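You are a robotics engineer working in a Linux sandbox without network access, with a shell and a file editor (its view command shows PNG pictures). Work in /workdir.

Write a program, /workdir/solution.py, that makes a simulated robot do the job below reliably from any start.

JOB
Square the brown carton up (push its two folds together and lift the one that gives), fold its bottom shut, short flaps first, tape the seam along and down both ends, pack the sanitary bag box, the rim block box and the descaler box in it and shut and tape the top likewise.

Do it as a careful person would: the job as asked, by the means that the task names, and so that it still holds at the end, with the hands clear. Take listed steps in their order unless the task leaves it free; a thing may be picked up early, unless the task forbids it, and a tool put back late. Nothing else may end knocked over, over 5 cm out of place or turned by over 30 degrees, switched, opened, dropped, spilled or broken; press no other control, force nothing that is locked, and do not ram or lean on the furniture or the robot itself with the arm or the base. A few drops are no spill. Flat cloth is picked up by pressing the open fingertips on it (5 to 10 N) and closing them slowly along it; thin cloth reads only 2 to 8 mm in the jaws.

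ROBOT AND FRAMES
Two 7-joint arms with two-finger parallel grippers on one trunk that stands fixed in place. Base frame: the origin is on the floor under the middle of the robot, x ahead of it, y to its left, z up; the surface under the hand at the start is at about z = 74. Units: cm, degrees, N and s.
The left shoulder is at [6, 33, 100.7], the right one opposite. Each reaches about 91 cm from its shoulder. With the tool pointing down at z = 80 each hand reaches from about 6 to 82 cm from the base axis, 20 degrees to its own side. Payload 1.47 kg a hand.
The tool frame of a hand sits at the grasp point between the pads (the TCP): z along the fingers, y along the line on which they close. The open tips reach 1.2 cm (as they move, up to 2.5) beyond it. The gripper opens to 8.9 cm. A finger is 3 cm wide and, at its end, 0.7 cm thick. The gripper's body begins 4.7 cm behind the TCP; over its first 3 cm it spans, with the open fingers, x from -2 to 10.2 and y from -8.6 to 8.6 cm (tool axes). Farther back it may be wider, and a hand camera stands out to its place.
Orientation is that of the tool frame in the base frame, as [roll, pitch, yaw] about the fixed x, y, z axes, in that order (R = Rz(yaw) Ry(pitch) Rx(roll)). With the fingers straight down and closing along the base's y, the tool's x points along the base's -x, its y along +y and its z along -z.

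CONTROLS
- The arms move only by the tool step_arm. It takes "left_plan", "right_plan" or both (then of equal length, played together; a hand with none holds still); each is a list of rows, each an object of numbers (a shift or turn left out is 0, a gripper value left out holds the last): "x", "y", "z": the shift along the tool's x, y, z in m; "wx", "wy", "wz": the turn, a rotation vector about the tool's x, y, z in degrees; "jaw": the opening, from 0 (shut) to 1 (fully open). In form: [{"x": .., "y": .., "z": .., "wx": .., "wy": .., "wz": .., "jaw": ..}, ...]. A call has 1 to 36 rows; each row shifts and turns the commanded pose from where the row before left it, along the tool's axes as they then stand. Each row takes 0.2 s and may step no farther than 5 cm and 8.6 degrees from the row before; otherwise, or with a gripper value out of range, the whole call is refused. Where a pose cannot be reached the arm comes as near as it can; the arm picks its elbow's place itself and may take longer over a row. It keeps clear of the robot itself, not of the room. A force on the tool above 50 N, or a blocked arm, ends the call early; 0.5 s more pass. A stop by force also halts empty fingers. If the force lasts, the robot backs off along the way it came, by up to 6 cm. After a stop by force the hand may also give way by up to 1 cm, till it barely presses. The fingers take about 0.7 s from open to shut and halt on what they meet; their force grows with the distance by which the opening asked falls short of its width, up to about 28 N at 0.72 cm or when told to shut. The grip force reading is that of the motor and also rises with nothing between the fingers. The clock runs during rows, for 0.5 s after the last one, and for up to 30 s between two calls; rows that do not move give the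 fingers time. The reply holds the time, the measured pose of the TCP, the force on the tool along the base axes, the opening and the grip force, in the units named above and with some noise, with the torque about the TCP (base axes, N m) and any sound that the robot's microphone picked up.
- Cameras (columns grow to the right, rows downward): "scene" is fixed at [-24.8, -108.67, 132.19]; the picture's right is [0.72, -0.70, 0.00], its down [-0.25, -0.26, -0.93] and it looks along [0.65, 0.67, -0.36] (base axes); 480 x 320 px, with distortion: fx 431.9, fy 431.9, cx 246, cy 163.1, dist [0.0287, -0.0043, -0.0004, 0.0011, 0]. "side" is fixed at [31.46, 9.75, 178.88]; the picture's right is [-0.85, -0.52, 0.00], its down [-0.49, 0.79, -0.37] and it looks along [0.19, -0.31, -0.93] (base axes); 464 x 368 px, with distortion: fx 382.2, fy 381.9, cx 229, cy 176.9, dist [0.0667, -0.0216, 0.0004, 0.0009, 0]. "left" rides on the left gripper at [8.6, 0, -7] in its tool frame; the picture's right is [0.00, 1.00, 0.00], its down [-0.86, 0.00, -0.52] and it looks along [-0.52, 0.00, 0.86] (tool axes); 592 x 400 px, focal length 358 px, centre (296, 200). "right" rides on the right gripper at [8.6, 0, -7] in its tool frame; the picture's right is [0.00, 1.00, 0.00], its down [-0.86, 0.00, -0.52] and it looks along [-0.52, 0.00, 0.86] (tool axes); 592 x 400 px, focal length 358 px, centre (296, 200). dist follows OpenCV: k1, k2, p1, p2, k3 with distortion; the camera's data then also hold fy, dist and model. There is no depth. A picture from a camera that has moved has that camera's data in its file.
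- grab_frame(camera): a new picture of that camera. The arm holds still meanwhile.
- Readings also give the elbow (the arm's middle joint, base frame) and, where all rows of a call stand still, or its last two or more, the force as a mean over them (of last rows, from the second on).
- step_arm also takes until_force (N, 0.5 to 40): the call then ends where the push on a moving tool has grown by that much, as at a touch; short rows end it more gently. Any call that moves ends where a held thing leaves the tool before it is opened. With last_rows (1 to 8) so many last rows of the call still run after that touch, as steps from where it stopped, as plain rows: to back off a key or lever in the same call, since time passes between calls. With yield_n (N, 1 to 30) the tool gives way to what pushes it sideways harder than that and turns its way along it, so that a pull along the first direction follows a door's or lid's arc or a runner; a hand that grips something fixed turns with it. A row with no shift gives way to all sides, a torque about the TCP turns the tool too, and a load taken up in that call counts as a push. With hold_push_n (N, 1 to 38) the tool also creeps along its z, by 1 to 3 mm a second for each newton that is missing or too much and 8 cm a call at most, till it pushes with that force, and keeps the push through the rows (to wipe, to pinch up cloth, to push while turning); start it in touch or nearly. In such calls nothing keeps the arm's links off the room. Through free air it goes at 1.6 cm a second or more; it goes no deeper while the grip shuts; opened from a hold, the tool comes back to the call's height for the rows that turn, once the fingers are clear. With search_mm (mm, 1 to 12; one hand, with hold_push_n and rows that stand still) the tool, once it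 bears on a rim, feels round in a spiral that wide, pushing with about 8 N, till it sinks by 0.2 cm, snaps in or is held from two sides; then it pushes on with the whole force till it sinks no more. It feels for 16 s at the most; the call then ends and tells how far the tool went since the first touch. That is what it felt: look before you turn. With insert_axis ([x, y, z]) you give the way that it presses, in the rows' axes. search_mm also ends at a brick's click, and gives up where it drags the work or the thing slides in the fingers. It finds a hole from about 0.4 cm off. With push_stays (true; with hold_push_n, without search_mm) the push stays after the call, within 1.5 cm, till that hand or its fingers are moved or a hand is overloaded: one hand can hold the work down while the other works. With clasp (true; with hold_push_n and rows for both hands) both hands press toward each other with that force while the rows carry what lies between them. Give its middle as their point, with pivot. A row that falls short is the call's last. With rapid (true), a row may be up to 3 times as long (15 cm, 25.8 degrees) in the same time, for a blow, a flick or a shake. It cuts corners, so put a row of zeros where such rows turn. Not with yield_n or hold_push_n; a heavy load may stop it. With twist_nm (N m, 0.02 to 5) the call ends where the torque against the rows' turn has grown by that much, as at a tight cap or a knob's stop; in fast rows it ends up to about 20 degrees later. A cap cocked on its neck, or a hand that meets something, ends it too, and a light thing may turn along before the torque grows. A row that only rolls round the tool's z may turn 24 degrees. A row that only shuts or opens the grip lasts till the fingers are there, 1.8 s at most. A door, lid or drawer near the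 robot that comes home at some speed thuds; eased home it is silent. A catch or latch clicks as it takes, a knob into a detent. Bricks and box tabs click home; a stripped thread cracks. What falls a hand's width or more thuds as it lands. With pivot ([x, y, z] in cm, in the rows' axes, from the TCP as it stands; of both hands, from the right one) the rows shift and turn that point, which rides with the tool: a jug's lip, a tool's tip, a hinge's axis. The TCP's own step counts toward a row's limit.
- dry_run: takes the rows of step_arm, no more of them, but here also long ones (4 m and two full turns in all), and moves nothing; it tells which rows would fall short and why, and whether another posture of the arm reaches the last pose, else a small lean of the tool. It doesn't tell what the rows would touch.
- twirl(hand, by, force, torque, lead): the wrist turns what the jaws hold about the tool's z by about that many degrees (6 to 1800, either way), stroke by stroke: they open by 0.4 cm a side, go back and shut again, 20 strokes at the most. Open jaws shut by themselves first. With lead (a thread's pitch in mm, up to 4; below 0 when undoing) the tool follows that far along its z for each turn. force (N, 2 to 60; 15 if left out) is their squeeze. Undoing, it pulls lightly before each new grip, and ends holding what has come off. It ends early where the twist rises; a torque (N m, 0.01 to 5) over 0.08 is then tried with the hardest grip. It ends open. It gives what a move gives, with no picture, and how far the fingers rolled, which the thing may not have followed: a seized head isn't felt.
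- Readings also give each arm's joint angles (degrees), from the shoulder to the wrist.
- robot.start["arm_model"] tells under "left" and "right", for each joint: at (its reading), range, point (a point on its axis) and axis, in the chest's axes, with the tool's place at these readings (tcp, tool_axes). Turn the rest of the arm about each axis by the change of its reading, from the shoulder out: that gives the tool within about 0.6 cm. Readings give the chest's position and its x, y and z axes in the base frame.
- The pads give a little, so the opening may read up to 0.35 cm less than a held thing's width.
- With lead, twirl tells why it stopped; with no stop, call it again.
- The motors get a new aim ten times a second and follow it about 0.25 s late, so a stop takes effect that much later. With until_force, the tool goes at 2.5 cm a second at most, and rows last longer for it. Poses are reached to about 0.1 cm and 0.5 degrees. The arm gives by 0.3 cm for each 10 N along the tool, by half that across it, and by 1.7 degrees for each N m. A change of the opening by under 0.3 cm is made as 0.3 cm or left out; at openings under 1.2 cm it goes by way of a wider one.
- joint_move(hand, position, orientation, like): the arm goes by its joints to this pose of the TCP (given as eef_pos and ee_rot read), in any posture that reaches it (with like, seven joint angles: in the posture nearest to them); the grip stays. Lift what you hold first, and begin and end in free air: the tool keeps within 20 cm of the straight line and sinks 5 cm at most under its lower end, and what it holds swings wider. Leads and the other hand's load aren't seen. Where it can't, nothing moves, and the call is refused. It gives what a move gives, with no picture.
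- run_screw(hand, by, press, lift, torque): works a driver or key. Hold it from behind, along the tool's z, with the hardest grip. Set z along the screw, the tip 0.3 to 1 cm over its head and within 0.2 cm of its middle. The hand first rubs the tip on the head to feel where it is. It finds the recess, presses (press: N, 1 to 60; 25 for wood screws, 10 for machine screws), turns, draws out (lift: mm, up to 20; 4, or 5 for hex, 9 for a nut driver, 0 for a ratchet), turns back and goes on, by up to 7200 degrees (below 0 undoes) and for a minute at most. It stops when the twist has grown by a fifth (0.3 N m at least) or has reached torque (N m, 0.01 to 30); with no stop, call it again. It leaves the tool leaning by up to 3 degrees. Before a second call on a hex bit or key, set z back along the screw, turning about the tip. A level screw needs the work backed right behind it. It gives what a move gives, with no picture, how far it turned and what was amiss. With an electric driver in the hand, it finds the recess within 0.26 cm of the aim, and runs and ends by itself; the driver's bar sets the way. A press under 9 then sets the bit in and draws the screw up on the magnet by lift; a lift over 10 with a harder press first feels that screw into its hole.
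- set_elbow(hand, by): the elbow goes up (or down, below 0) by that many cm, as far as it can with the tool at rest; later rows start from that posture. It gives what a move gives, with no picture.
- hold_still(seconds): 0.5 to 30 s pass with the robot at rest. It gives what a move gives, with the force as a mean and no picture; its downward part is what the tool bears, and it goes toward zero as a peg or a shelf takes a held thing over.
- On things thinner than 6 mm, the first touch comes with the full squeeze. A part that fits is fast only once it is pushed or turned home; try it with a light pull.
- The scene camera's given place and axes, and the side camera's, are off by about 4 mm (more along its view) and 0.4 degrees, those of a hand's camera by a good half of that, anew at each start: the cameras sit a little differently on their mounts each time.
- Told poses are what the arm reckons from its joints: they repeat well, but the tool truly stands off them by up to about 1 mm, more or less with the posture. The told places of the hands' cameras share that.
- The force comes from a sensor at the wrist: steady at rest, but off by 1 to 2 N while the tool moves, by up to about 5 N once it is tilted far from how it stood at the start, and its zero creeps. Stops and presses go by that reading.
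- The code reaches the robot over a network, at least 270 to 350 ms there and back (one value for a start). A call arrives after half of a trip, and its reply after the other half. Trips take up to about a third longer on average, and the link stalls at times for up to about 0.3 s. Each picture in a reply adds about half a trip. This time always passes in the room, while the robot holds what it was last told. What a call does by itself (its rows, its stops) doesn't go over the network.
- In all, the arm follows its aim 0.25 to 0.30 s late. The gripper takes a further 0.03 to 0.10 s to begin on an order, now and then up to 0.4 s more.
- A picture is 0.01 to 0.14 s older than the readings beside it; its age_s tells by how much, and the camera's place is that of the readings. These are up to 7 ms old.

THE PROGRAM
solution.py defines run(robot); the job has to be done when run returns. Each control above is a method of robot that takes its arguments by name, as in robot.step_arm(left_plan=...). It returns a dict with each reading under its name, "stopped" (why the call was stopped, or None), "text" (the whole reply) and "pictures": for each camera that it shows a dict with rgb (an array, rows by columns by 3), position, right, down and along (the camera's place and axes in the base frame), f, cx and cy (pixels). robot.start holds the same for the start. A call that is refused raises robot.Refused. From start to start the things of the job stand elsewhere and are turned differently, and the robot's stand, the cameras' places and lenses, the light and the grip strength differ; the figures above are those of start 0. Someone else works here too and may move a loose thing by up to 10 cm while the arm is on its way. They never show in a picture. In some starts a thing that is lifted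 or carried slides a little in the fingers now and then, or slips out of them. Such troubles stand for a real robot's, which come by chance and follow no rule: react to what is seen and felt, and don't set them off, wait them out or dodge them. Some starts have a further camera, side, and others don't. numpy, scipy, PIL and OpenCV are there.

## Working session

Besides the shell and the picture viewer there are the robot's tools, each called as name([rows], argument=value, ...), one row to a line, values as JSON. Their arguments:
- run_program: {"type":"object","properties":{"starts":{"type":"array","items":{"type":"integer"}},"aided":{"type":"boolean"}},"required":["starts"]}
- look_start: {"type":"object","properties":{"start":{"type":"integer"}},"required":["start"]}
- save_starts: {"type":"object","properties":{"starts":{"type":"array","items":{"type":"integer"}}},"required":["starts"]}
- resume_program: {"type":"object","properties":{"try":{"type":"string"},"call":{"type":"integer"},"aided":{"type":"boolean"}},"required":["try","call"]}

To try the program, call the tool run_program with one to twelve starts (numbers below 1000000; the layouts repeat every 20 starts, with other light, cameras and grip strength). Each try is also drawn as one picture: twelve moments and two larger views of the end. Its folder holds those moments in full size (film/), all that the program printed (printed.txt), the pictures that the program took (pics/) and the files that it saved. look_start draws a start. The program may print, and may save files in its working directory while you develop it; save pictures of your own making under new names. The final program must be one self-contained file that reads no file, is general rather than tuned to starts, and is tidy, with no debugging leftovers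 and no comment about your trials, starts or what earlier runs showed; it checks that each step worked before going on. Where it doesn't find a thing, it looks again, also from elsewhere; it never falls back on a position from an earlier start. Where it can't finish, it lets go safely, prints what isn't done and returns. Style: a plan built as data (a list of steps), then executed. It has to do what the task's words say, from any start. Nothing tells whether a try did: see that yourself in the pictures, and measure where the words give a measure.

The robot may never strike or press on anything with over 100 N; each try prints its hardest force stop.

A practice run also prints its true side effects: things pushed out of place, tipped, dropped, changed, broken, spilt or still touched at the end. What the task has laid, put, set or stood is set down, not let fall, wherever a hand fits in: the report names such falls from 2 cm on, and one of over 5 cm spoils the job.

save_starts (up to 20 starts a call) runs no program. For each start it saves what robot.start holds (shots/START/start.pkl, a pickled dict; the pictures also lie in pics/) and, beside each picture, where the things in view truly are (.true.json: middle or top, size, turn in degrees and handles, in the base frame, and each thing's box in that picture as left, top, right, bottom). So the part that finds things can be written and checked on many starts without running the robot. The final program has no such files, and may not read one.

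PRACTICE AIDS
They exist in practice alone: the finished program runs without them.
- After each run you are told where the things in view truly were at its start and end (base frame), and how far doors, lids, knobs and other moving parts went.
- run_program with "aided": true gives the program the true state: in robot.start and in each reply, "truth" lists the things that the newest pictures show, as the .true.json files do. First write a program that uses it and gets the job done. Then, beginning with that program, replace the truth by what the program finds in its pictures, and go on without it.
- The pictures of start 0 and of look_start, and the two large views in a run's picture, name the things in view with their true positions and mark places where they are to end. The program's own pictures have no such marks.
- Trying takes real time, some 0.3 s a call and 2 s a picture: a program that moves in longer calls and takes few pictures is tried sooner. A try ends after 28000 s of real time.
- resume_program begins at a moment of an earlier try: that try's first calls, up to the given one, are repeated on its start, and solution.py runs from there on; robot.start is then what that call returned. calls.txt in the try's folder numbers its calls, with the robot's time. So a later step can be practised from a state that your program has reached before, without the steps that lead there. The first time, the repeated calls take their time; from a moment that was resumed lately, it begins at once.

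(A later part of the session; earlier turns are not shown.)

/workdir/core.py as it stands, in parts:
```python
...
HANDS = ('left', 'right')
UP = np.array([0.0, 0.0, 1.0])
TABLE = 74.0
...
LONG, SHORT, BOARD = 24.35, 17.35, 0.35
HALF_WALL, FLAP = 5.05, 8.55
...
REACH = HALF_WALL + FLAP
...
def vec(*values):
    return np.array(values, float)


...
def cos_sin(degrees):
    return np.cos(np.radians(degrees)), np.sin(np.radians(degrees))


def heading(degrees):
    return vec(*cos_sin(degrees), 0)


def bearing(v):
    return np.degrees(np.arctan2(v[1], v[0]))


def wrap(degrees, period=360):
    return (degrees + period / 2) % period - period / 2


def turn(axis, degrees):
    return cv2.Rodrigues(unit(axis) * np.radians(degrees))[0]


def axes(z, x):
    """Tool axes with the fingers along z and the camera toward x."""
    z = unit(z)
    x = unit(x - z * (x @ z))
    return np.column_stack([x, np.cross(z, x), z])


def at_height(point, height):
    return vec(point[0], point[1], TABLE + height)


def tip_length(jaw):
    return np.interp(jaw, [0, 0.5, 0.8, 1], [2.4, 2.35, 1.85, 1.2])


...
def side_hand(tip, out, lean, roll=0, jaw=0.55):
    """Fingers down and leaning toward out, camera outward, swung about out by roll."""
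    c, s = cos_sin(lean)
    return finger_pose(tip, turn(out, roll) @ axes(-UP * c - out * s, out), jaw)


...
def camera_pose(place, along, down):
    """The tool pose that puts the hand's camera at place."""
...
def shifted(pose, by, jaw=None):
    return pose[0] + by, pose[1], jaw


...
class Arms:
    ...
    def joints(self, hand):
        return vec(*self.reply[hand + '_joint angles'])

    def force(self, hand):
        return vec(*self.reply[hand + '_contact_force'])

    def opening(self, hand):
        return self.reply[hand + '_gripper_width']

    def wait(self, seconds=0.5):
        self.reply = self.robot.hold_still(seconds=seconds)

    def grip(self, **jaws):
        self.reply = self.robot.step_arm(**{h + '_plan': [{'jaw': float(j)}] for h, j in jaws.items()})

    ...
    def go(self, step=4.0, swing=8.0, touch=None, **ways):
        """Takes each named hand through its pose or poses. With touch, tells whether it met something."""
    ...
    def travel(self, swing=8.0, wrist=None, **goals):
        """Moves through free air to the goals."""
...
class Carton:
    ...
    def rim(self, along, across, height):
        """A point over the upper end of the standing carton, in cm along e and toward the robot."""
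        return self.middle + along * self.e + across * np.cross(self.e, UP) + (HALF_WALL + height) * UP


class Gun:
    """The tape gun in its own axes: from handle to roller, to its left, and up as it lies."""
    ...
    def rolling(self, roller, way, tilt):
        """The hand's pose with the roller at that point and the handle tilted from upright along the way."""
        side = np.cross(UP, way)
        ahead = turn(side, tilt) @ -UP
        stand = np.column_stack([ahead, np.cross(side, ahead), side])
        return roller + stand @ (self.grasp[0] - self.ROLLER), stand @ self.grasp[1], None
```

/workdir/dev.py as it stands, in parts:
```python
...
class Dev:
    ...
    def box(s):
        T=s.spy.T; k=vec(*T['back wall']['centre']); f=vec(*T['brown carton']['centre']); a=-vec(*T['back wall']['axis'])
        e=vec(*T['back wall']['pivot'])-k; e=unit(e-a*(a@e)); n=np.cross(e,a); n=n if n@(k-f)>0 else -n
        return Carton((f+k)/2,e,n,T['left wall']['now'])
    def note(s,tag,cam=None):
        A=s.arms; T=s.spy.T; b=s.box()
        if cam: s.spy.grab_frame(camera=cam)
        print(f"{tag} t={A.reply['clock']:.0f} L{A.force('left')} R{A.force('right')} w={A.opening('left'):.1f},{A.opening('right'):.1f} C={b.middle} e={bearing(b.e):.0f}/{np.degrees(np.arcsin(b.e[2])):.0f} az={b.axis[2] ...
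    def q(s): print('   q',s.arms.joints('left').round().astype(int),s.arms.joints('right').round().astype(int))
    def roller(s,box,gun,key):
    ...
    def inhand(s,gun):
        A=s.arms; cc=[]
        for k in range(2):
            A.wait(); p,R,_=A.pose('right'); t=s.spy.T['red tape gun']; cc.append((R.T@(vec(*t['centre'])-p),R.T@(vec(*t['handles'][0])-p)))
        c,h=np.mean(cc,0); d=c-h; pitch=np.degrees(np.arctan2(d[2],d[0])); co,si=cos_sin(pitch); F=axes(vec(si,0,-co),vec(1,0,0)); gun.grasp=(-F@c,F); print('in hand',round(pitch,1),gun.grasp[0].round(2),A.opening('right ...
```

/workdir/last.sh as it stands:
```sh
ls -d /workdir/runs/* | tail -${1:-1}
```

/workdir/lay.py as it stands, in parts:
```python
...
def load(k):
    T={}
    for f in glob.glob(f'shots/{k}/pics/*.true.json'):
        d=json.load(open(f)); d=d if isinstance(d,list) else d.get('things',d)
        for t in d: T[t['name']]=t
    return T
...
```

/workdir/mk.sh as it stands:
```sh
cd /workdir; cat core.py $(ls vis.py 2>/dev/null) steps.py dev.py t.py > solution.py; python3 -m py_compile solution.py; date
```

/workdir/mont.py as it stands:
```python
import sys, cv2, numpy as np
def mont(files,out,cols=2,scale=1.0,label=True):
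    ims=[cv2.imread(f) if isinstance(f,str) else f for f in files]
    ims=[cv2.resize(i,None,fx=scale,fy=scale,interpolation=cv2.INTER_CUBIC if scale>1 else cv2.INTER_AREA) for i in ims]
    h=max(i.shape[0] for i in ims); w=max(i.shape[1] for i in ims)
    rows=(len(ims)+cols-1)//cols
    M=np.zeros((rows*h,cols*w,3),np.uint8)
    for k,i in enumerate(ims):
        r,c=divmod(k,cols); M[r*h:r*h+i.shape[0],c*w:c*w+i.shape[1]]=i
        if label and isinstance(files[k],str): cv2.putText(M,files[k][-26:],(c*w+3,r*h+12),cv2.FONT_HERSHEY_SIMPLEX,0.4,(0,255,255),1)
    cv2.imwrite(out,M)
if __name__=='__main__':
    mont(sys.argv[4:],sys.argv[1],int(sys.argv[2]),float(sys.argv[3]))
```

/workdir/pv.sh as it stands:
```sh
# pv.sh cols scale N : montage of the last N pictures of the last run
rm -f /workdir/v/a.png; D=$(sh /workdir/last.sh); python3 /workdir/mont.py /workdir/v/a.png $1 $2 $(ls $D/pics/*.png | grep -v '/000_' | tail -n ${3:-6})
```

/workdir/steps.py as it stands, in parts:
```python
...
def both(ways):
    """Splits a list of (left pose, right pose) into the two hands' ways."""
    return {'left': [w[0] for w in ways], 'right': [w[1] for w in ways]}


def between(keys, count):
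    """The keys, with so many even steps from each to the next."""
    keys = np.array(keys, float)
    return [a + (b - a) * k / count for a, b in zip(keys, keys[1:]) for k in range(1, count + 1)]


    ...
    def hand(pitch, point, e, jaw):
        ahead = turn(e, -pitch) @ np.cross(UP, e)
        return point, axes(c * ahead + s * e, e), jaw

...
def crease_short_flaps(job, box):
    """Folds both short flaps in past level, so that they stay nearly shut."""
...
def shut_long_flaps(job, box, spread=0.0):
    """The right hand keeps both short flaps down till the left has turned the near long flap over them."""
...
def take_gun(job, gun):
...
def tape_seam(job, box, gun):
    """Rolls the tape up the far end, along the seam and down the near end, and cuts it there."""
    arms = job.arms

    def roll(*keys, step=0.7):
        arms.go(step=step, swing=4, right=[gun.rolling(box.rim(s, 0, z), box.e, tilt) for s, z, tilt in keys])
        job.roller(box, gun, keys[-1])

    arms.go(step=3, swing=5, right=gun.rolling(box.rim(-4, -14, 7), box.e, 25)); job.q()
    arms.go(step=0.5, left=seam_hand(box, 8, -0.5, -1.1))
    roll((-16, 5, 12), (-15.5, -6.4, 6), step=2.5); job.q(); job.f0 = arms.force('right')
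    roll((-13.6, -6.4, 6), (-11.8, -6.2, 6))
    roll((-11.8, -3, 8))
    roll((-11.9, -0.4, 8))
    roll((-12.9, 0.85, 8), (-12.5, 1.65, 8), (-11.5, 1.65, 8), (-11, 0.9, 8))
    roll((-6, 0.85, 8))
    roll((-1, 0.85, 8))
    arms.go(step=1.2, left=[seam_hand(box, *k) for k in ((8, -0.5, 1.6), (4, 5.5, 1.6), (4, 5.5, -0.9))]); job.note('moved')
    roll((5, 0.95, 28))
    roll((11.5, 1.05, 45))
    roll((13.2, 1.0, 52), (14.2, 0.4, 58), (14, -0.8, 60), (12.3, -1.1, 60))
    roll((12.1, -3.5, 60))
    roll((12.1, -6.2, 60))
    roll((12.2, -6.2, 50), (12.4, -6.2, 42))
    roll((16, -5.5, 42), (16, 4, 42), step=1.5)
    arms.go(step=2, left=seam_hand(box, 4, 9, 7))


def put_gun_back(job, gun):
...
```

View /workdir/v/a.png

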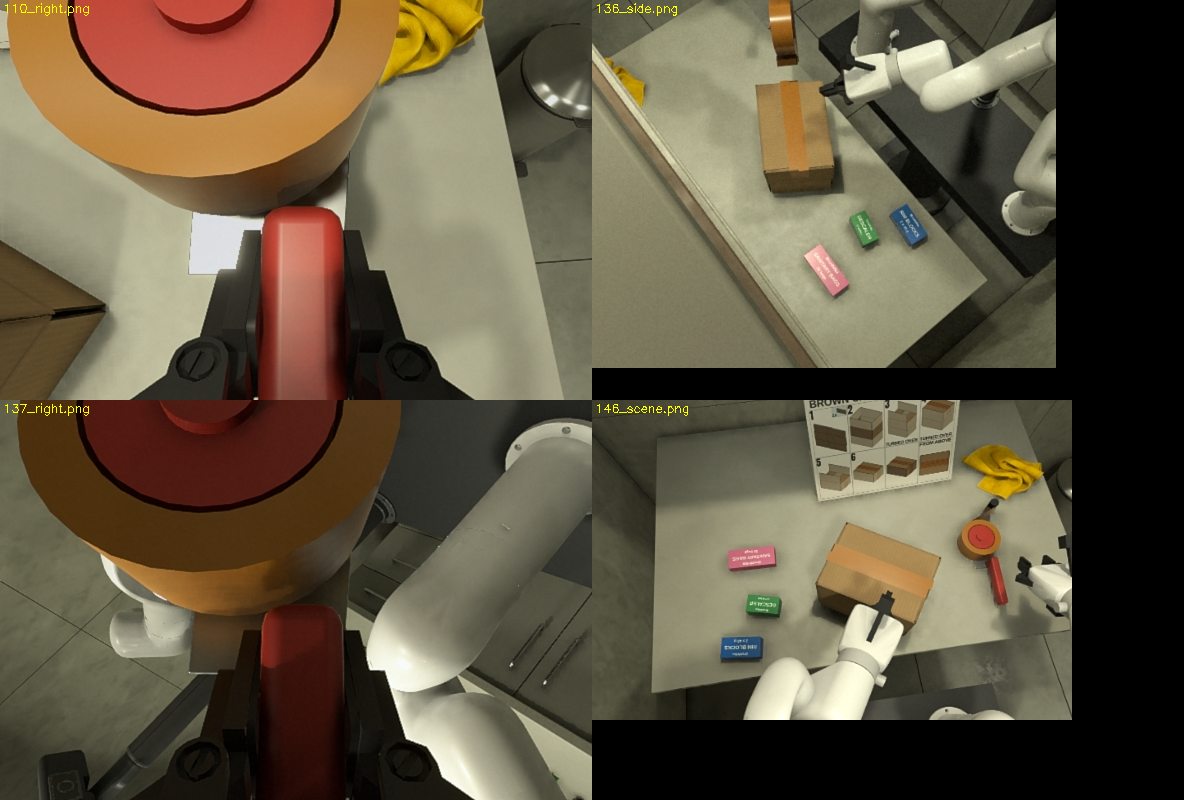

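```bash
cd /workdir; python3 - <<'E'
from lay import *
S={}
for k in range(20):
    for n,t in load(k).items():
        if 'size' in t: S.setdefault(n,set()).add(tuple(t['size']))
for n,v in S.items(): print(n,v)
print(load(1)['rim block box'])
E
python3 - <<'E'
s=open('/workdir/steps.py').read()
s=s.replace("roll((5, 0.95, 28))\n    roll((11.5, 1.05, 45))\n    roll((13.2, 1.0, 52),","roll((5, 0.75, 28))\n    roll((11.5, 0.65, 45))\n    roll((13.2, 0.7, 52),")
s=s.replace("roll((12.2, -6.2, 50), (12.4, -6.2, 42))","roll((12.2, -6.2, 50), (12.5, -6.2, 42), (13.0, -6.2, 37))")
s=s.replace("roll((16, -5.5, 42), (16, 4, 42), step=1.5)","roll((16, -5.5, 40), (16, 4, 42), step=1.5)")
s=s.replace("gun.rolling(box.rim(-4, -14, 7), box.e, 25)","gun.rolling(box.rim(-2, -4, 6), box.e, 25)")
s+='''

def turn_over(job, box, middle, yaw):
    """Clasps the carton by its end walls and rolls it over, rocking on the fingertips as it goes."""
    def hands(x, y, height, yaw, spin, lean, gap):
        e, (c, s) = heading(yaw), cos_sin(lean)
        up = turn(e, spin) @ UP
        poses = []
        for out in (-e, e):
            frame = axes(-c * up - s * out, c * out - s * up)
            touch = vec(x, y, TABLE + height) + (LONG / 2 + BOARD / 2 + gap) * out + (0.5 if lean <= 90 else -2.5) * up
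            poses.append((touch - frame @ vec(-1.5 if lean <= 90 else 1.5, 0, tip_length(0.8)), frame, 0.8))
        return poses

    def clearing(spin):
        c, s = cos_sin(spin)
        return (REACH * c if c > 0 else -(HALF_WALL + 0.3) * c) + (SHORT / 2 + 0.2) * s

    arms, squeeze = job.arms, -0.7
    x, y, start = *box.middle[:2], bearing(box.e)
    level, end = start + wrap(260 - start), start + wrap(yaw - start)
    arms.travel(**dict(zip(HANDS, hands(x, y, REACH + 12, start, 0, 35, 4)))); job.q()
    arms.go(step=3, **both([hands(x, y, REACH, start, 0, 35, 3), hands(x, y, REACH, start, 0, 35, 0.8)]))
    arms.go(step=0.4, **both([hands(x, y, REACH, start, 0, 35, squeeze)])); job.note('clasped')
    keys = [(x, y, REACH, start, 0, 35, squeeze), (x, y, REACH + 1.5, start, 0, 35, squeeze), (*middle[:2], REACH + 1.5, level, 0, 50, squeeze)]
    arms.go(step=1.5, swing=5, **both([hands(*k) for k in between(keys, 5)])); job.note('lifted'); job.q()
    for part in np.split(np.linspace(5, 180, 36), 4):
        arms.go(step=2, swing=6, **both([hands(*middle[:2], clearing(a) + 1.5, level, a, 50 + a * 68 / 180, squeeze) for a in part])); job.note('spin'); job.q()
    rest = clearing(180)
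    keys = [(*middle[:2], rest + 1.5, level, 180, 118, squeeze), (*middle[:2], rest + 1.5, end, 180, 118, squeeze)]
    arms.go(step=2, swing=4, **both([hands(*k) for k in between(keys, 5)])); job.q()
    arms.go(step=0.4, **both([hands(*middle[:2], rest - 0.2, end, 180, 118, gap) for gap in (squeeze, 0.6)])); job.note('down')
    arms.go(step=3, **both([hands(*middle[:2], rest + lift, end, 180, 118, 3) for lift in (1, 18)])); job.note('free', 'scene')


def spread_long_flaps(job, box):
    """Bends the long flaps outward, to make room for the hand."""
    def hands(angle, lift=0.0):
        (c, s), poses = cos_sin(angle), []
        for out in (np.cross(box.e, UP), np.cross(UP, box.e)):
            inner = box.rim(0, 0, lift) + SHORT / 2 * out + 6.5 * (c * UP + s * out) + 0.3 * (s * UP - c * out)
            pose = side_hand(inner, out, 12, jaw=0)
            poses.append(shifted(pose, -3 * pose[1][:, 0], 0))
        return poses

    arms = job.arms
    arms.travel(**dict(zip(HANDS, hands(-12, 8)))); job.q()
    arms.go(step=1.5, **both([hands(a) for a in np.linspace(-12, 52, 9)])); job.note('spread')
    arms.wait(2)
    arms.go(step=2, **both([hands(a) for a in (40, 25, 10)] + [hands(10, 10)])); job.note('rest', 'scene')
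'''
open('/workdir/steps.py','w').write(s)
exec(open('/workdir/core.py').read())
e=heading(270); print('top flaps go', turn(e,90)@-UP)
E
cat > t.py <<'E'
def run(robot):
    job=Dev(robot); A=job.arms; job.note('start'); b=job.box()
    A.go(left=shifted(A.aim['left'],vec(0,10,8)))
    turn_over(job,b,vec(45,-21,0),240)
    spread_long_flaps(job,job.box())
E
sh mk.sh
```

```text
brown carton {(24.0, 10.1, 0.4)}
sanitary bag box {(13.0, 5.5, 2.8)}
brown carton inside {(22.8, 15.8)}
rim block box {(10.0, 5.2, 4.0)}
descaler box {(8.5, 4.6, 4.6)}
red tape gun {(30.7, 12.5, 5.8)}
carton leaflet {(42.0, 19.3, 26.5)}
{'name': 'rim block box', 'centre': [33.9, 16.1, 76.0], 'size': [10.0, 5.2, 4.0], 'yaw': 83.0, 'tilt': 0, 'foot_top_z': [74.0, 78.0], 'box': [352, 0, 399, 7]}
top flaps go [ 1.0000000e+00 -1.8369702e-16 -6.1232340e-17]
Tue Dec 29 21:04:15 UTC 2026
```

resume_program(try="044_start1", call=114, aided=true)

```text
start 1: the program ran to its end; ended at 314 s after 22 calls; force stops 0; side effects: none; picture: runs/045_start1/film.png
truly, at the start (base frame, cm): brown carton middle [47.6, -11.6, 74.2], turned -108.0 degrees; sanitary bag box middle [58.8, 11.9, 75.4], turned 88.0 degrees; brown carton inside top [43.4, -10.2, 82.8], turned -108.0 degrees; rim block box middle [33.9, 16.1, 76.0], turned 83.0 degrees; descaler box middle [44.2, 9.6, 76.3], turned 77.0 degrees; brown carton left bottom flap middle [40.2, -5.4, 74.9], turned to 0.0 degrees (shut 90.0, open 0.0); brown carton back wall middle [42.4, -27.7, 75.2], turned to 178.0 degrees (shut 90.0, open 0.0); brown carton left wall middle [48.7, -8.2, 74.9], turned to 2.0 degrees (shut 90.0, open 0.0); brown carton back bottom flap middle [33.4, -24.8, 75.2], turned to 0.0 degrees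 (shut 90.0, open 0.0); brown carton back top flap middle [51.3, -30.6, 75.2], turned to 0.0 degrees (shut 90.0, open 0.0); brown carton front bottom flap middle [38.7, -8.7, 74.2], turned to 0.0 degrees (shut 90.0, open 0.0); brown carton left top flap middle [57.3, -11.0, 74.9], turned to 0.0 degrees (shut 90.0, open 0.0); brown carton front top flap middle [56.6, -14.5, 74.2], turned to 0.0 degrees (shut 90.0, open 0.0); red tape gun middle [50.7, -53.5, 76.9], turned -4.0 degrees
truly, at the end (base frame, cm): brown carton middle [52.9, -25.5, 79.2], turned -121.0 degrees; sanitary bag box middle [58.8, 11.9, 75.4], turned 88.0 degrees; brown carton inside top [45.4, -21.0, 74.8], turned -121.0 degrees; rim block box middle [33.9, 16.1, 76.0], turned 83.0 degrees; descaler box middle [44.2, 9.6, 76.3], turned 77.0 degrees; brown carton back top flap middle [36.2, -16.2, 88.3], turned to -23.5 degrees (shut 90.0, open 0.0); brown carton front top flap middle [54.5, -26.5, 88.2], turned to -25.8 degrees (shut 90.0, open 0.0); brown carton right top flap middle [39.0, -31.7, 88.2], turned to 0.2 degrees (shut 90.0, open 0.0); brown carton left top flap middle [51.5, -10.8, 88.2], turned to -0.1 degrees (shut 90.0, open 0.0); brown carton back wall middle [37.7, -17.1, 79.2], turned to 92.2 degrees (shut 90.0, open 0.0); brown carton right wall middle [39.0, -31.7, 79.2], turned to 87.8 degrees (shut 90.0, open 0.0); brown carton left wall middle [51.5, -10.8, 79.2], turned to 87.8 degrees (shut 90.0, open 0.0); brown carton back bottom flap middle [41.4, -19.3, 74.2], turned to 90.1 degrees (shut 90.0, open 0.0); brown carton front bottom flap middle [49.2, -23.3, 74.2], turned to 90.0 degrees (shut 90.0, open 0.0); brown carton right bottom flap middle [41.1, -28.0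, 74.6], turned to 89.9 degrees (shut 90.0, open 0.0); brown carton left bottom flap middle [49.4, -14.6, 74.6], turned to 89.9 degrees (shut 90.0, open 0.0)
truly, parts that move: brown carton left bottom flap turns from 90 (shut) to 0 (open) degrees: 0 at the start, 0 to 90.1 on the way, 89.9 at the end; brown carton back wall turns from 90 (shut) to 0 (open) degrees: 178 at the start, 92.2 to 178 on the way, 92.2 at the end; brown carton left wall turns from 90 (shut) to 0 (open) degrees: 2 at the start, 2 to 87.8 on the way, 87.8 at the end; brown carton back bottom flap turns from 90 (shut) to 0 (open) degrees: 0 at the start, 0 to 90.3 on the way, 90.1 at the end; brown carton back top flap turns from 90 (shut) to 0 (open) degrees: 0 at the start, -46.7 to 0 on the way, -23.5 at the end; brown carton front bottom flap turns from 90 (shut) to 0 (open) degrees: 0 at the start, 0 to 90 on the way, 90 at the end; brown carton left top flap turns from 90 (shut) to 0 (open) degrees: 0 at the start, -0.1 to 0 on the way, -0.1 at the end; brown carton front top flap turns from 90 (shut) to 0 (open) degrees: 0 at the start, -50.2 to 2.6 on the way, -25.8 at the end
start t=266 L[ 0.3  0.3 -0.4] R[0.5 0.2 0.3] w=0.0,4.5 C=[ 44.3 -20.4  87.6] e=-122/0 az=-1.00 th=88 b:90,90,90,90 t:0,?,1,? 
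   q [ 41  30 -23  76  46  86  71] [ 20 -62 -41 155  -4  63 116]
clasped t=276 L[ 5.5 10.9 -0.2] R[ -4.8 -11.3   0.1] w=7.2,7.2 C=[ 44.6 -20.1  87.7] e=-121/0 az=-1.00 th=88 b:90,90,90,90 t:0,?,1,? 
lifted t=280 L[ 1.1 10.9 -1. ] R[  0.  -10.3  -0.2] w=7.2,7.2 C=[ 45.2 -20.9  89.1] e=-99/1 az=-1.00 th=88 b:89,89,90,90 t:0,?,1,? 
   q [ 45  19 -17 116  73  54  59] [ 61 -51 -87 143  -2  51  83]
spin t=283 L[ 0.9  8.3 -2.1] R[ 0.  -7.1  0.5] w=7.2,7.2 C=[ 45.2 -20.9  91.2] e=-99/0 az=-0.71 th=88 b:89,89,90,90 t:0,?,1,? 
   q [ 41  16 -14 129 111  60 -12] [ 50 -81 -97 153 -13  40  44]
spin t=285 L[ 1.3  8.5 -0.1] R[ 0.  -7.2  0.3] w=7.2,7.2 C=[ 45.2 -20.9  84.2] e=-99/1 az=-0.01 th=88 b:89,89,90,90 t:0,?,1,? 
   q [ 36  42 -17 117 112  92 -65] [  59 -100 -113  135  -17   57  -11]
spin t=288 L[ 2.5  7.6 -0.5] R[-1.3 -6.9  0.7] w=7.2,7.2 C=[ 45.5 -21.   85.4] e=-100/1 az=0.70 th=88 b:89,89,90,90 t:0,?,1,? 
   q [  39   42  -23  107   98   94 -100] [  69  -97 -103  126  -19   70  -48]
spin t=292 L[ 2.2 11.4  2.9] R[ -2.8 -11.2   0.5] w=7.3,7.2 C=[ 45.2 -21.   80.3] e=-100/0 az=0.99 th=88 b:89,89,90,90 t:0,?,1,? 
   q [  52   33  -29  116   95   70 -140] [  61  -97 -101  138  -44   63  -77]
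   q [  42   51  -28   85   82   89 -135] [  38  -92 -112  161  -57   44  -67]
down t=298 L[ 0.3  0.2 -0.5] R[0.7 0.3 0.6] w=7.1,7.1 C=[ 45.3 -21.4  79.2] e=-121/0 az=1.00 th=88 b:89,89,90,90 t:0,?,1,? 
free t=300 L[ 0.8  0.6 -0.4] R[0.5 0.2 0.4] w=7.1,7.1 C=[ 45.3 -21.4  79.2] e=-121/0 az=1.00 th=88 b:89,89,90,90 t:0,0,1,0 
   q [  88   23  -37   88   10   63 -160] [ 76  11 -74 104  16  84  29]
spread t=308 L[ 5.3 -2.1  2.8] R[-5.4  2.4  2.9] w=0.0,0.0 C=[ 45.3 -21.2  79.2] e=-120/0 az=1.00 th=88 b:89,89,90,90 t:0,0,-50,-46 
rest t=313 L[ 0.3  0.2 -0.5] R[-0.2 -0.2 -0.3] w=0.0,0.0 C=[ 45.3 -21.3  79.2] e=-120/0 az=1.00 th=88 b:89,89,90,90 t:0,0,-25,-23
```

```bash
cd /workdir
tail -1 runs/045_start1/calls.txt; python3 - <<'E'
s=open('/workdir/steps.py').read()
s+='''

def pack(job, box, good, place, yaw, size, depth, entry, final):
    """Takes a small box by its width and sets it down crosswise in the carton."""
    arms, (length, width, height) = job.arms, size
    lift = height - depth + tip_length(width / 8.9)
    way = heading(min((wrap(yaw), wrap(yaw + 180)), key=lambda a: abs(a + 30)))
    grasp = at_height(place - 1.4 * way, lift), axes(-UP, way), None
    arms.travel(left=shifted(grasp, (26 - lift) * UP, (width + 2.2) / 8.9)); job.q()
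    arms.go(left=shifted(grasp, 4 * UP))
    arms.go(step=1.5, left=grasp)
    arms.grip(left=(width - 0.3) / 8.9); job.note('gripped'); print(arms.reply['left_grasp_force'], arms.opening('left'))
    arms.laden.add('left')
    arms.go(step=3, left=shifted(grasp, (26 - lift) * UP)); job.note('lifted'); print(arms.reply['left_grasp_force'], arms.opening('left'))

    def inside(along, height):
        return at_height(box.rim(along, 2.7, 0), height), axes(-UP, np.cross(UP, box.e)), None

    rest = lift + 2 * BOARD
    arms.travel(left=inside(entry, 26)); job.q()
    arms.go(step=2.5, left=inside(entry, 12)); job.note('entered', 'left')
    arms.go(step=1, left=inside(entry, rest + 0.3)); job.note('low')
    arms.go(step=1, left=[inside(final, rest + 0.3), inside(final, rest - 0.05)]); job.note('down')
    arms.laden.discard('left')
    arms.grip(left=(width + 0.5) / 8.9); job.note('open')
    arms.go(step=2.5, left=inside(final, 26)); job.note('out', 'left')
'''
open('/workdir/steps.py','w').write(s)
E
cat > t.py <<'E'
def run(robot):
    job=Dev(robot); A=job.arms; job.note('start'); b=job.box()
    A.travel(right=(vec(45,-45,106),axes(-UP,heading(-30)),0))
    for n,depth,entry,final in (('sanitary bag box',1.7,-3.7,-3.7),('rim block box',2.9,3.2,-2.3),('descaler box',2.4,4.2,4.2)):
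        t=job.spy.T[n]; pack(job,job.box(),n,vec(*t['centre']),t['yaw'],t['size'],depth,entry,final)
E
sh mk.sh
```

```text
136 313.4 s grab_frame
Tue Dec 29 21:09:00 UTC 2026
```

resume_program(try="045_start1", call=136, aided=true)

```text
start 1: the program ran to its end; ended at 396 s after 42 calls; force stops 0; side effects: none; picture: runs/046_start1/film.png
truly, at the start (base frame, cm): brown carton middle [47.6, -11.6, 74.2], turned -108.0 degrees; sanitary bag box middle [58.8, 11.9, 75.4], turned 88.0 degrees; brown carton inside top [43.4, -10.2, 82.8], turned -108.0 degrees; rim block box middle [33.9, 16.1, 76.0], turned 83.0 degrees; descaler box middle [44.2, 9.6, 76.3], turned 77.0 degrees; brown carton left bottom flap middle [40.2, -5.4, 74.9], turned to 0.0 degrees (shut 90.0, open 0.0); brown carton back wall middle [42.4, -27.7, 75.2], turned to 178.0 degrees (shut 90.0, open 0.0); brown carton left wall middle [48.7, -8.2, 74.9], turned to 2.0 degrees (shut 90.0, open 0.0); brown carton back bottom flap middle [33.4, -24.8, 75.2], turned to 0.0 degrees (shut 90.0, open 0.0); brown carton back top flap middle [51.3, -30.6, 75.2], turned to 0.0 degrees (shut 90.0, open 0.0); brown carton front bottom flap middle [38.7, -8.7, 74.2], turned to 0.0 degrees (shut 90.0, open 0.0); brown carton left top flap middle [57.3, -11.0, 74.9], turned to 0.0 degrees (shut 90.0, open 0.0); brown carton front top flap middle [56.6, -14.5, 74.2], turned to 0.0 degrees (shut 90.0, open 0.0); red tape gun middle [50.7, -53.5, 76.9], turned -4.0 degrees
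truly, at the end (base frame, cm): brown carton middle [53.4, -24.5, 79.2], turned -121.0 degrees; sanitary bag box middle [49.4, -12.8, 76.1], turned 142.0 degrees; brown carton inside top [45.9, -20.0, 74.8], turned -121.0 degrees; rim block box middle [45.5, -18.6, 76.5], turned 150.0 degrees; descaler box middle [42.3, -23.6, 77.0], turned 150.0 degrees; brown carton back top flap middle [36.7, -15.2, 88.3], turned to -23.5 degrees (shut 90.0, open 0.0); brown carton right top flap middle [39.5, -30.7, 88.2], turned to 0.2 degrees (shut 90.0, open 0.0); brown carton front top flap middle [55.0, -25.5, 88.2], turned to -25.8 degrees (shut 90.0, open 0.0); brown carton left top flap middle [52.1, -9.9, 88.2], turned to -0.1 degrees (shut 90.0, open 0.0); brown carton back wall middle [38.2, -16.1, 79.2], turned to 92.2 degrees (shut 90.0, open 0.0); brown carton right wall middle [39.4, -30.7, 79.2], turned to 87.8 degrees (shut 90.0, open 0.0); brown carton right bottom flap middle [41.6, -27.0, 74.5], turned to 89.8 degrees (shut 90.0, open 0.0); brown carton back bottom flap middle [41.9, -18.3, 74.2], turned to 90.1 degrees (shut 90.0, open 0.0); brown carton left wall middle [52.1, -9.9, 79.2], turned to 87.8 degrees (shut 90.0, open 0.0); brown carton front bottom flap middle [49.7, -22.3, 74.2], turned to 90.0 degrees (shut 90.0, open 0.0); brown carton left bottom flap middle [50.0, -13.6, 74.5], turned to 89.8 degrees (shut 90.0, open 0.0)
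truly, parts that move: brown carton left bottom flap turns from 90 (shut) to 0 (open) degrees: 0 at the start, 0 to 90 on the way, 89.8 at the end; brown carton back wall turns from 90 (shut) to 0 (open) degrees: 178 at the start, 92.2 to 178 on the way, 92.2 at the end; brown carton left wall turns from 90 (shut) to 0 (open) degrees: 2 at the start, 2 to 87.8 on the way, 87.8 at the end; brown carton back bottom flap turns from 90 (shut) to 0 (open) degrees: 0 at the start, 0 to 90.2 on the way, 90.1 at the end; brown carton back top flap turns from 90 (shut) to 0 (open) degrees: 0 at the start, -46.7 to 0 on the way, -23.5 at the end; brown carton front bottom flap turns from 90 (shut) to 0 (open) degrees: 0 at the start, 0 to 90 on the way, 90 at the end; brown carton left top flap turns from 90 (shut) to 0 (open) degrees: 0 at the start, -0.1 to 0 on the way, -0.1 at the end; brown carton front top flap turns from 90 (shut) to 0 (open) degrees: 0 at the start, -50.2 to 1.4 on the way, -25.8 at the end
.4,0.0 C=[ 45.3 -21.3  79.2] e=-120/0 az=1.00 th=88 b:89,89,90,90 t:0,0,-25,-23 
open t=341 L[ 0.2  0.1 -0.3] R[-0.1  0.   0.1] w=6.0,0.0 C=[ 45.3 -21.3  79.2] e=-120/0 az=1.00 th=88 b:89,89,90,90 t:0,0,-25,-23 
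out t=344 L[ 0.   0.1 -0.5] R[-0.3 -0.1  0.1] w=6.0,0.0 C=[ 45.3 -21.3  79.2] e=-120/0 az=1.00 th=88 b:89,89,90,90 t:0,0,-25,-23 
   q [ 154   44 -138  138   29   79  -96] [ 57 -32 -58 115 -26  85  36]
gripped t=352 L[ 0.4  0.2 -0.3] R[-0.2 -0.4  0. ] w=5.2,0.0 C=[ 45.3 -21.3  79.2] e=-120/0 az=1.00 th=88 b:89,89,90,90 t:0,0,-25,-23 
17.9 5.18
lifted t=354 L[ 0.1  0.4 -1.5] R[-0.3 -0.1  0.1] w=5.2,0.0 C=[ 45.3 -21.3  79.2] e=-120/0 az=1.00 th=88 b:89,89,90,90 t:0,0,-25,-23 
17.6 5.18
   q [ 83  58 -70  47  54  99   9] [ 57 -32 -58 115 -26  85  36]
entered t=360 L[ 0.   0.1 -1.2] R[-0.2 -0.2  0. ] w=5.2,0.0 C=[ 45.3 -21.3  79.2] e=-120/0 az=1.00 th=88 b:89,89,90,90 t:0,0,-25,-23 
low t=363 L[ 0.2  0.5 -1.2] R[-0.3 -0.3  0.1] w=5.2,0.0 C=[ 45.3 -21.3  79.2] e=-120/0 az=1.00 th=88 b:89,89,90,90 t:0,0,-25,-23 
down t=366 L[ 0.1  0.2 -1.2] R[-0.4 -0.1  0. ] w=5.2,0.0 C=[ 45.7 -20.4  79.2] e=-121/0 az=1.00 th=88 b:89,89,90,90 t:0,0,-25,-23 
open t=367 L[ 0.2  0.2 -0.3] R[-0.3 -0.3  0.1] w=5.7,0.0 C=[ 45.7 -20.2  79.2] e=-121/0 az=1.00 th=88 b:89,89,90,90 t:0,0,-25,-23 
out t=370 L[ 0.2  0.3 -0.4] R[-0.4 -0.1 -0.1] w=5.7,0.0 C=[ 45.7 -20.2  79.2] e=-121/0 az=1.00 th=88 b:89,89,90,90 t:0,0,-25,-23 
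   q [ 127   26 -108  117   26   73  -95] [ 57 -32 -58 115 -26  85  36]
gripped t=379 L[ 0.5  0.1 -0.3] R[-0.3  0.  -0.1] w=4.6,0.0 C=[ 45.7 -20.2  79.2] e=-121/0 az=1.00 th=88 b:89,89,90,90 t:0,0,-25,-23 
7.8 4.57
lifted t=382 L[ 0.1  0.3 -2.2] R[-0.2 -0.1  0. ] w=4.6,0.0 C=[ 45.7 -20.2  79.2] e=-121/0 az=1.00 th=88 b:89,89,90,90 t:0,0,-25,-23 
7.7 4.57
   q [ 84  56 -68  49  51  98   9] [ 57 -32 -58 115 -26  84  36]
entered t=387 L[ 0.3  0.2 -2.2] R[-0.2 -0.2 -0.1] w=4.6,0.0 C=[ 45.7 -20.2  79.2] e=-121/0 az=1.00 th=88 b:89,89,90,90 t:0,0,-25,-23 
low t=390 L[-4.2  1.2 13.2] R[-0.3 -0.2  0. ] w=4.6,0.0 C=[ 45.8 -20.3  79.2] e=-121/0 az=1.00 th=88 b:89,89,90,90 t:0,0,-25,-23 
down t=391 L[-6.6  0.9 17.6] R[-0.3 -0.1 -0.1] w=4.6,0.0 C=[ 45.8 -20.3  79.2] e=-121/0 az=1.00 th=88 b:89,89,90,90 t:0,0,-25,-23 
open t=393 L[ 0.1  0.3 -0.4] R[-0.4 -0.3  0. ] w=5.0,0.0 C=[ 45.8 -20.3  79.2] e=-121/0 az=1.00 th=88 b:89,89,90,90 t:0,0,-25,-23 
out t=396 L[ 0.2  0.2 -0.4] R[-0.3 -0.1 -0.1] w=5.0,0.0 C=[ 45.8 -20.3  79.2] e=-121/0 az=1.00 th=88 b:89,89,90,90 t:0,0,-25,-23
```

```bash
cd /workdir; head -12 runs/046_start1/printed.txt | cut -c1-150; tail -1 runs/046_start1/calls.txt; sh pv.sh 3 0.7 6
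```

```text
start t=315 L[ 0.2  0.3 -0.3] R[-0.2  0.1  0.1] w=0.0,0.0 C=[ 45.3 -21.3  79.2] e=-120/0 az=1.00 th=88 b:89,89,90,90 t:0,0,-25,-23 
   q [ 66  28 -58  88  24  77 -87] [ 57 -32 -58 115 -27  85  36]
gripped t=327 L[ 0.2  0.2 -0.4] R[-0.2 -0.1 -0.1] w=5.4,0.0 C=[ 45.3 -21.3  79.2] e=-120/0 az=1.00 th=88 b:89,89,90,90 t:0,0,-25,-23 
7.0 5.44
lifted t=330 L[ 0.1  0.4 -1. ] R[-0.2 -0.2 -0.1] w=5.4,0.0 C=[ 45.3 -21.3  79.2] e=-120/0 az=1.00 th=88 b:89,89,90,90 t:0,0,-25,-23 
7.4 5.44
   q [ 86  46 -61  64  39  89   3] [ 57 -32 -58 115 -27  85  36]
entered t=336 L[ 0.1  0.2 -1.1] R[0.  0.1 0.2] w=5.4,0.0 C=[ 45.3 -21.3  79.2] e=-120/0 az=1.00 th=88 b:89,89,90,90 t:0,0,-25,-23 
low t=339 L[ 0.1  0.  -0.9] R[-0.1  0.   0.2] w=5.4,0.0 C=[ 45.3 -21.3  79.2] e=-120/0 az=1.00 th=88 b:89,89,90,90 t:0,0,-25,-23 
down t=340 L[-0.1  0.2 -0.2] R[-0.2 -0.1  0. ] w=5.4,0.0 C=[ 45.3 -21.3  79.2] e=-120/0 az=1.00 th=88 b:89,89,90,90 t:0,0,-25,-23 
open t=341 L[ 0.2  0.1 -0.3] R[-0.1  0.   0.1] w=6.0,0.0 C=[ 45.3 -21.3  79.2] e=-120/0 az=1.00 th=88 b:89,89,90,90 t:0,0,-25,-23 
out t=344 L[ 0.   0.1 -0.5] R[-0.3 -0.1  0.1] w=6.0,0.0 C=[ 45.3 -21.3  79.2] e=-120/0 az=1.00 th=88 b:89,89,90,90 t:0,0,-25,-23 
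178 395.8 s grab_frame
```

View /workdir/v/a.png

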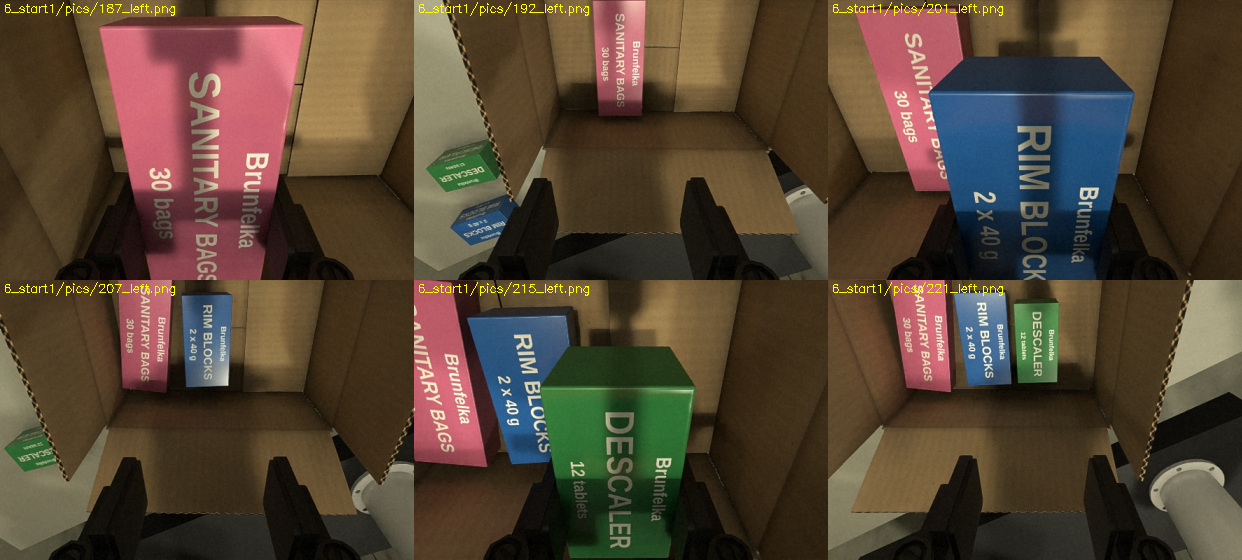

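```bash
cd /workdir
python3 - <<'E'
s=open('/workdir/dev.py').read()
s=s.replace("s.arms.joints('right').round().astype(int))","s.arms.joints('right').round().astype(int),'elb',vec(*s.arms.reply['left_elbow']).round().astype(int),vec(*s.arms.reply['right_elbow']).round().astype(int))")
s=s.replace("print(f\"{tag} t={A.reply['clock']:.0f} L{A.force('left')} R{A.force('right')} w={A.opening('left'):.1f},{A.opening('right'):.1f} C={b.middle} e={bearing(b.e):.0f}/{np.degrees(np.arcsin(b.e[2])):.0f} az={b.axis[2]:.2f} th={b.angle:.0f}\",",
 "print(f\"{tag} {A.reply['clock']:.0f} L{A.force('left').round().astype(int)} R{A.force('right').round().astype(int)} w{A.opening('left'):.1f},{A.opening('right'):.1f} C{b.middle} e{bearing(b.e):.0f} az{b.axis[2]:.1f} th{b.angle:.0f}\",")
open('/workdir/dev.py','w').write(s)
E
cat > t.py <<'E'
def run(robot):
    job=Dev(robot); A=job.arms; job.note('start'); b=job.box()
    crease_short_flaps(job,b); b=job.box()
    shut_long_flaps(job,b,25); b=job.box()
    g=Gun(vec(50.7,-53.3,76.9),-4)
    take_gun(job,g); job.inhand(g); job.spy.grab_frame(camera='scene')
    tape_seam(job,b,g); job.spy.grab_frame(camera='side')
    put_gun_back(job,g); job.note('end','scene')
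    for s in (-1,1):
        h='left' if s<0 else 'right'
        A.travel(**{h:camera_pose(b.rim(s*26,0,22),-s*b.e*0.55-UP,-UP if 0 else s*b.e)}); job.spy.grab_frame(camera=h)
        A.go(**{h:shifted(A.aim[h],vec(0,-s*10,5))})
E
sh mk.sh
```

```text
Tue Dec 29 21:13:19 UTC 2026
```

resume_program(try="046_start1", call=178, aided=true)

```text
start 1: the program crashed; ended at 415 s after 6 calls; force stops 4, the hardest at 172 N; side effects: none; picture: runs/047_start1/film.png
truly, at the start (base frame, cm): brown carton middle [47.6, -11.6, 74.2], turned -108.0 degrees; sanitary bag box middle [58.8, 11.9, 75.4], turned 88.0 degrees; brown carton inside top [43.4, -10.2, 82.8], turned -108.0 degrees; rim block box middle [33.9, 16.1, 76.0], turned 83.0 degrees; descaler box middle [44.2, 9.6, 76.3], turned 77.0 degrees; brown carton left bottom flap middle [40.2, -5.4, 74.9], turned to 0.0 degrees (shut 90.0, open 0.0); brown carton back wall middle [42.4, -27.7, 75.2], turned to 178.0 degrees (shut 90.0, open 0.0); brown carton left wall middle [48.7, -8.2, 74.9], turned to 2.0 degrees (shut 90.0, open 0.0); brown carton back bottom flap middle [33.4, -24.8, 75.2], turned to 0.0 degrees (shut 90.0, open 0.0); brown carton back top flap middle [51.3, -30.6, 75.2], turned to 0.0 degrees (shut 90.0, open 0.0); brown carton front bottom flap middle [38.7, -8.7, 74.2], turned to 0.0 degrees (shut 90.0, open 0.0); brown carton left top flap middle [57.3, -11.0, 74.9], turned to 0.0 degrees (shut 90.0, open 0.0); brown carton front top flap middle [56.6, -14.5, 74.2], turned to 0.0 degrees (shut 90.0, open 0.0); red tape gun middle [50.7, -53.5, 76.9], turned -4.0 degrees
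truly, at the end (base frame, cm): brown carton middle [43.5, -38.8, 79.2], turned -125.0 degrees; sanitary bag box middle [58.1, 12.9, 75.4], turned 84.0 degrees; brown carton inside top [36.4, -33.8, 74.8], turned -125.0 degrees; rim block box middle [44.4, -14.2, 76.0], turned 134.0 degrees; descaler box middle [44.7, -22.0, 76.3], turned 146.0 degrees; brown carton right top flap middle [29.4, -43.9, 88.2], turned to 1.5 degrees (shut 90.0, open 0.0); brown carton front top flap middle [45.0, -39.9, 88.2], turned to -25.4 degrees (shut 90.0, open 0.0); brown carton left top flap middle [42.2, -25.7, 87.7], turned to 27.9 degrees (shut 90.0, open 0.0); brown carton back top flap middle [27.7, -28.2, 88.3], turned to -23.1 degrees (shut 90.0, open 0.0); brown carton right wall middle [29.3, -44.0, 79.2], turned to 88.4 degrees (shut 90.0, open 0.0); brown carton back wall middle [29.1, -29.2, 79.2], turned to 91.6 degrees (shut 90.0, open 0.0); brown carton left wall middle [43.3, -24.0, 79.2], turned to 88.4 degrees (shut 90.0, open 0.0); brown carton front bottom flap middle [40.0, -36.3, 74.2], turned to 90.0 degrees (shut 90.0, open 0.0); brown carton back bottom flap middle [32.6, -31.7, 74.2], turned to 90.1 degrees (shut 90.0, open 0.0); brown carton left bottom flap middle [40.9, -27.6, 74.6], turned to 89.8 degrees (shut 90.0, open 0.0); brown carton right bottom flap middle [31.7, -40.4, 74.6], turned to 89.8 degrees (shut 90.0, open 0.0)
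truly, parts that move: brown carton left bottom flap turns from 90 (shut) to 0 (open) degrees: 0 at the start, 0 to 89.9 on the way, 89.8 at the end; brown carton back wall turns from 90 (shut) to 0 (open) degrees: 178 at the start, 91.6 to 178 on the way, 91.6 at the end; brown carton left wall turns from 90 (shut) to 0 (open) degrees: 2 at the start, 2 to 88.4 on the way, 88.4 at the end; brown carton back bottom flap turns from 90 (shut) to 0 (open) degrees: 0 at the start, 0 to 90.1 on the way, 90.1 at the end; brown carton back top flap turns from 90 (shut) to 0 (open) degrees: 0 at the start, -26.1 to 0 on the way, -23.1 at the end; brown carton front bottom flap turns from 90 (shut) to 0 (open) degrees: 0 at the start, 0 to 90.1 on the way, 90 at the end; brown carton left top flap turns from 90 (shut) to 0 (open) degrees: 0 at the start, -0.1 to 28 on the way, 27.9 at the end; brown carton front top flap turns from 90 (shut) to 0 (open) degrees: 0 at the start, -25.8 to 0 on the way, -25.4 at the end
start 394 L[0 0 0] R[0 0 0] w5.1,0.0 C[ 34.2 -41.5  81.8] e-118 az0.9 th88 b:89,89,90,90 t:22,0,-25,-23 
creased 405 L[0 0 0] R[0 0 0] w0.0,0.0 C[ 36.3 -34.   79.2] e-124 az1.0 th88 b:89,89,90,90 t:27,1,-25,-23 
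Traceback (most recent call last):
  File "solution.py", line 633, in run
    crease_short_flaps(job,b); b=job.box()
    ~~~~~~~~~~~~~~~~~~^^^^^^^
  File "solution.py", line 430, in crease_short_flaps
    arms.go(step=2, **both([hands(a) for a in np.linspace(122, 66, 9)] + [hands(60, 10)])); job.note('let go')
    ~~~~~~~^^^^^^^^^^^^^^^^^^^^^^^^^^^^^^^^^^^^^^^^^^^^^^^^^^^^^^^^^^^^^^^^^^^^^^^^^^^^^^^
  File "solution.py", line 206, in go
    self.settle({h: way[-1] for h, way in ways.items()})
    ~~~~~~~~~~~^^^^^^^^^^^^^^^^^^^^^^^^^^^^^^^^^^^^^^^^^
  File "solution.py", line 220, in settle
    raise Trouble(' and '.join(short))
<run_path>.Trouble: the left hand fell short by 9.2 cm and 0 degrees and the right hand fell short by 7.1 cm and -0 degrees
```

View /workdir/runs/047_start1/film.png

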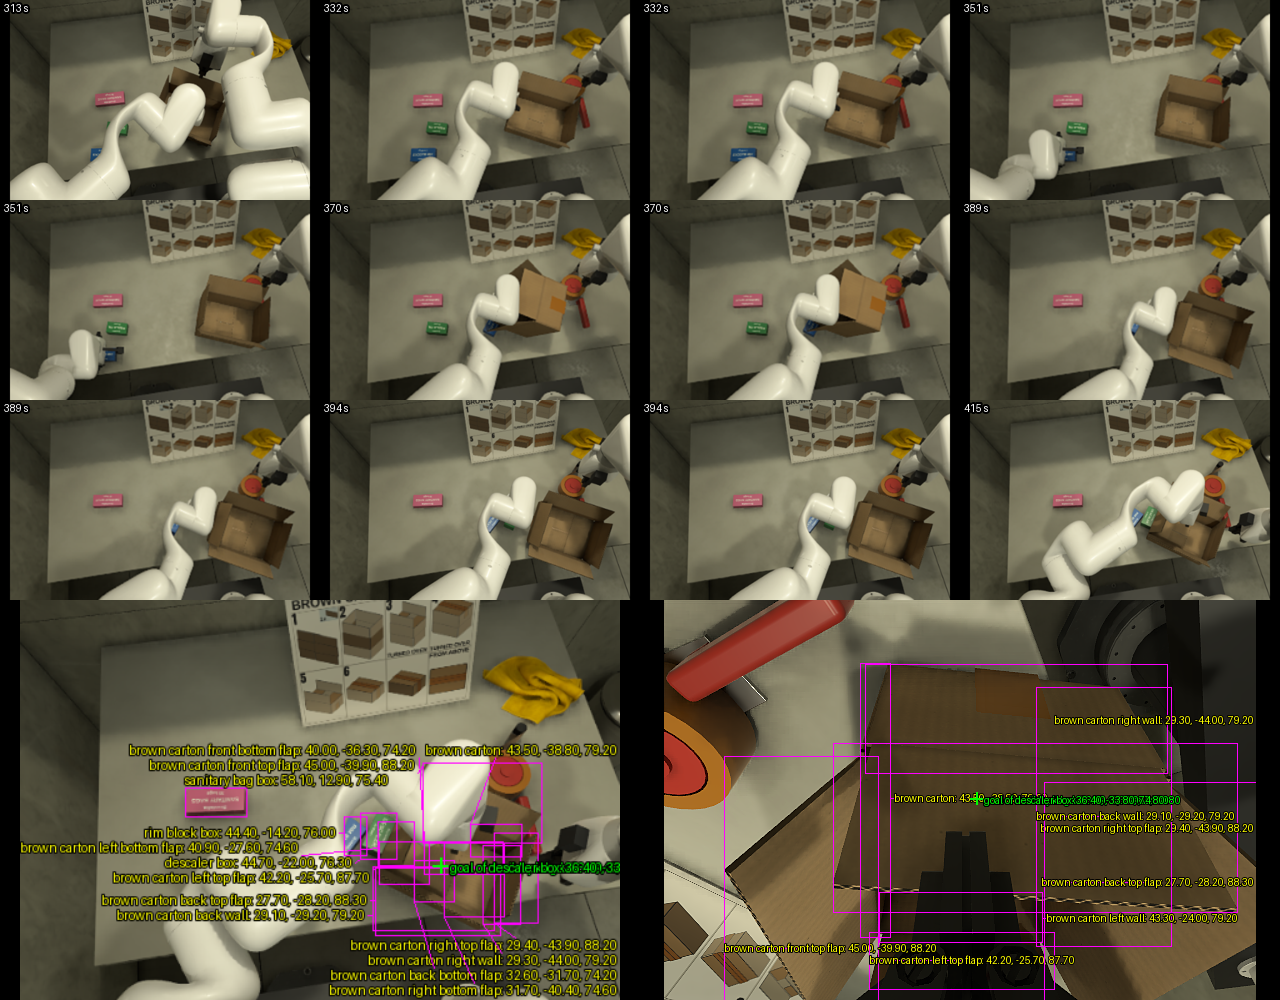

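```bash
cd /workdir; diff <(cat runs/046_start1/calls.txt) <(cat runs/047_start1/calls.txt) | head -40; ls runs/047_start1/pics | grep png | tail -12
```

```text
144,157c144,157
< 144 330.4 s step_arm
< 145 332.9 s step_arm
< 146 335.8 s step_arm
< 147 336.1 s grab_frame
< 148 338.8 s step_arm
< 149 340.1 s step_arm
< 150 341.3 s step_arm
< 151 344.0 s step_arm
< 152 344.3 s grab_frame
< 153 347.2 s step_arm
< 154 349.2 s step_arm
< 155 350.6 s step_arm
< 156 351.9 s step_arm
< 157 354.4 s step_arm
---
> 144 328.9 s step_arm
> 145 331.5 s step_arm
> 146 334.4 s step_arm
> 147 334.7 s grab_frame
> 148 336.9 s step_arm
> 149 338.2 s step_arm
> 150 341.1 s step_arm
> 151 343.7 s step_arm
> 152 344.0 s grab_frame
> 153 347.0 s step_arm
> 154 348.8 s step_arm
> 155 350.8 s step_arm
> 156 352.9 s step_arm
> 157 355.4 s step_arm
159,178c159,184
< 159 360.4 s step_arm
< 160 360.7 s grab_frame
< 161 363.4 s step_arm
< 162 365.6 s step_arm
< 163 366.9 s step_arm
< 164 369.7 s step_arm
< 165 370.0 s grab_frame
< 166 373.1 s step_arm
< 167 375.7 s step_arm
223_left.png
225_scene.png
```

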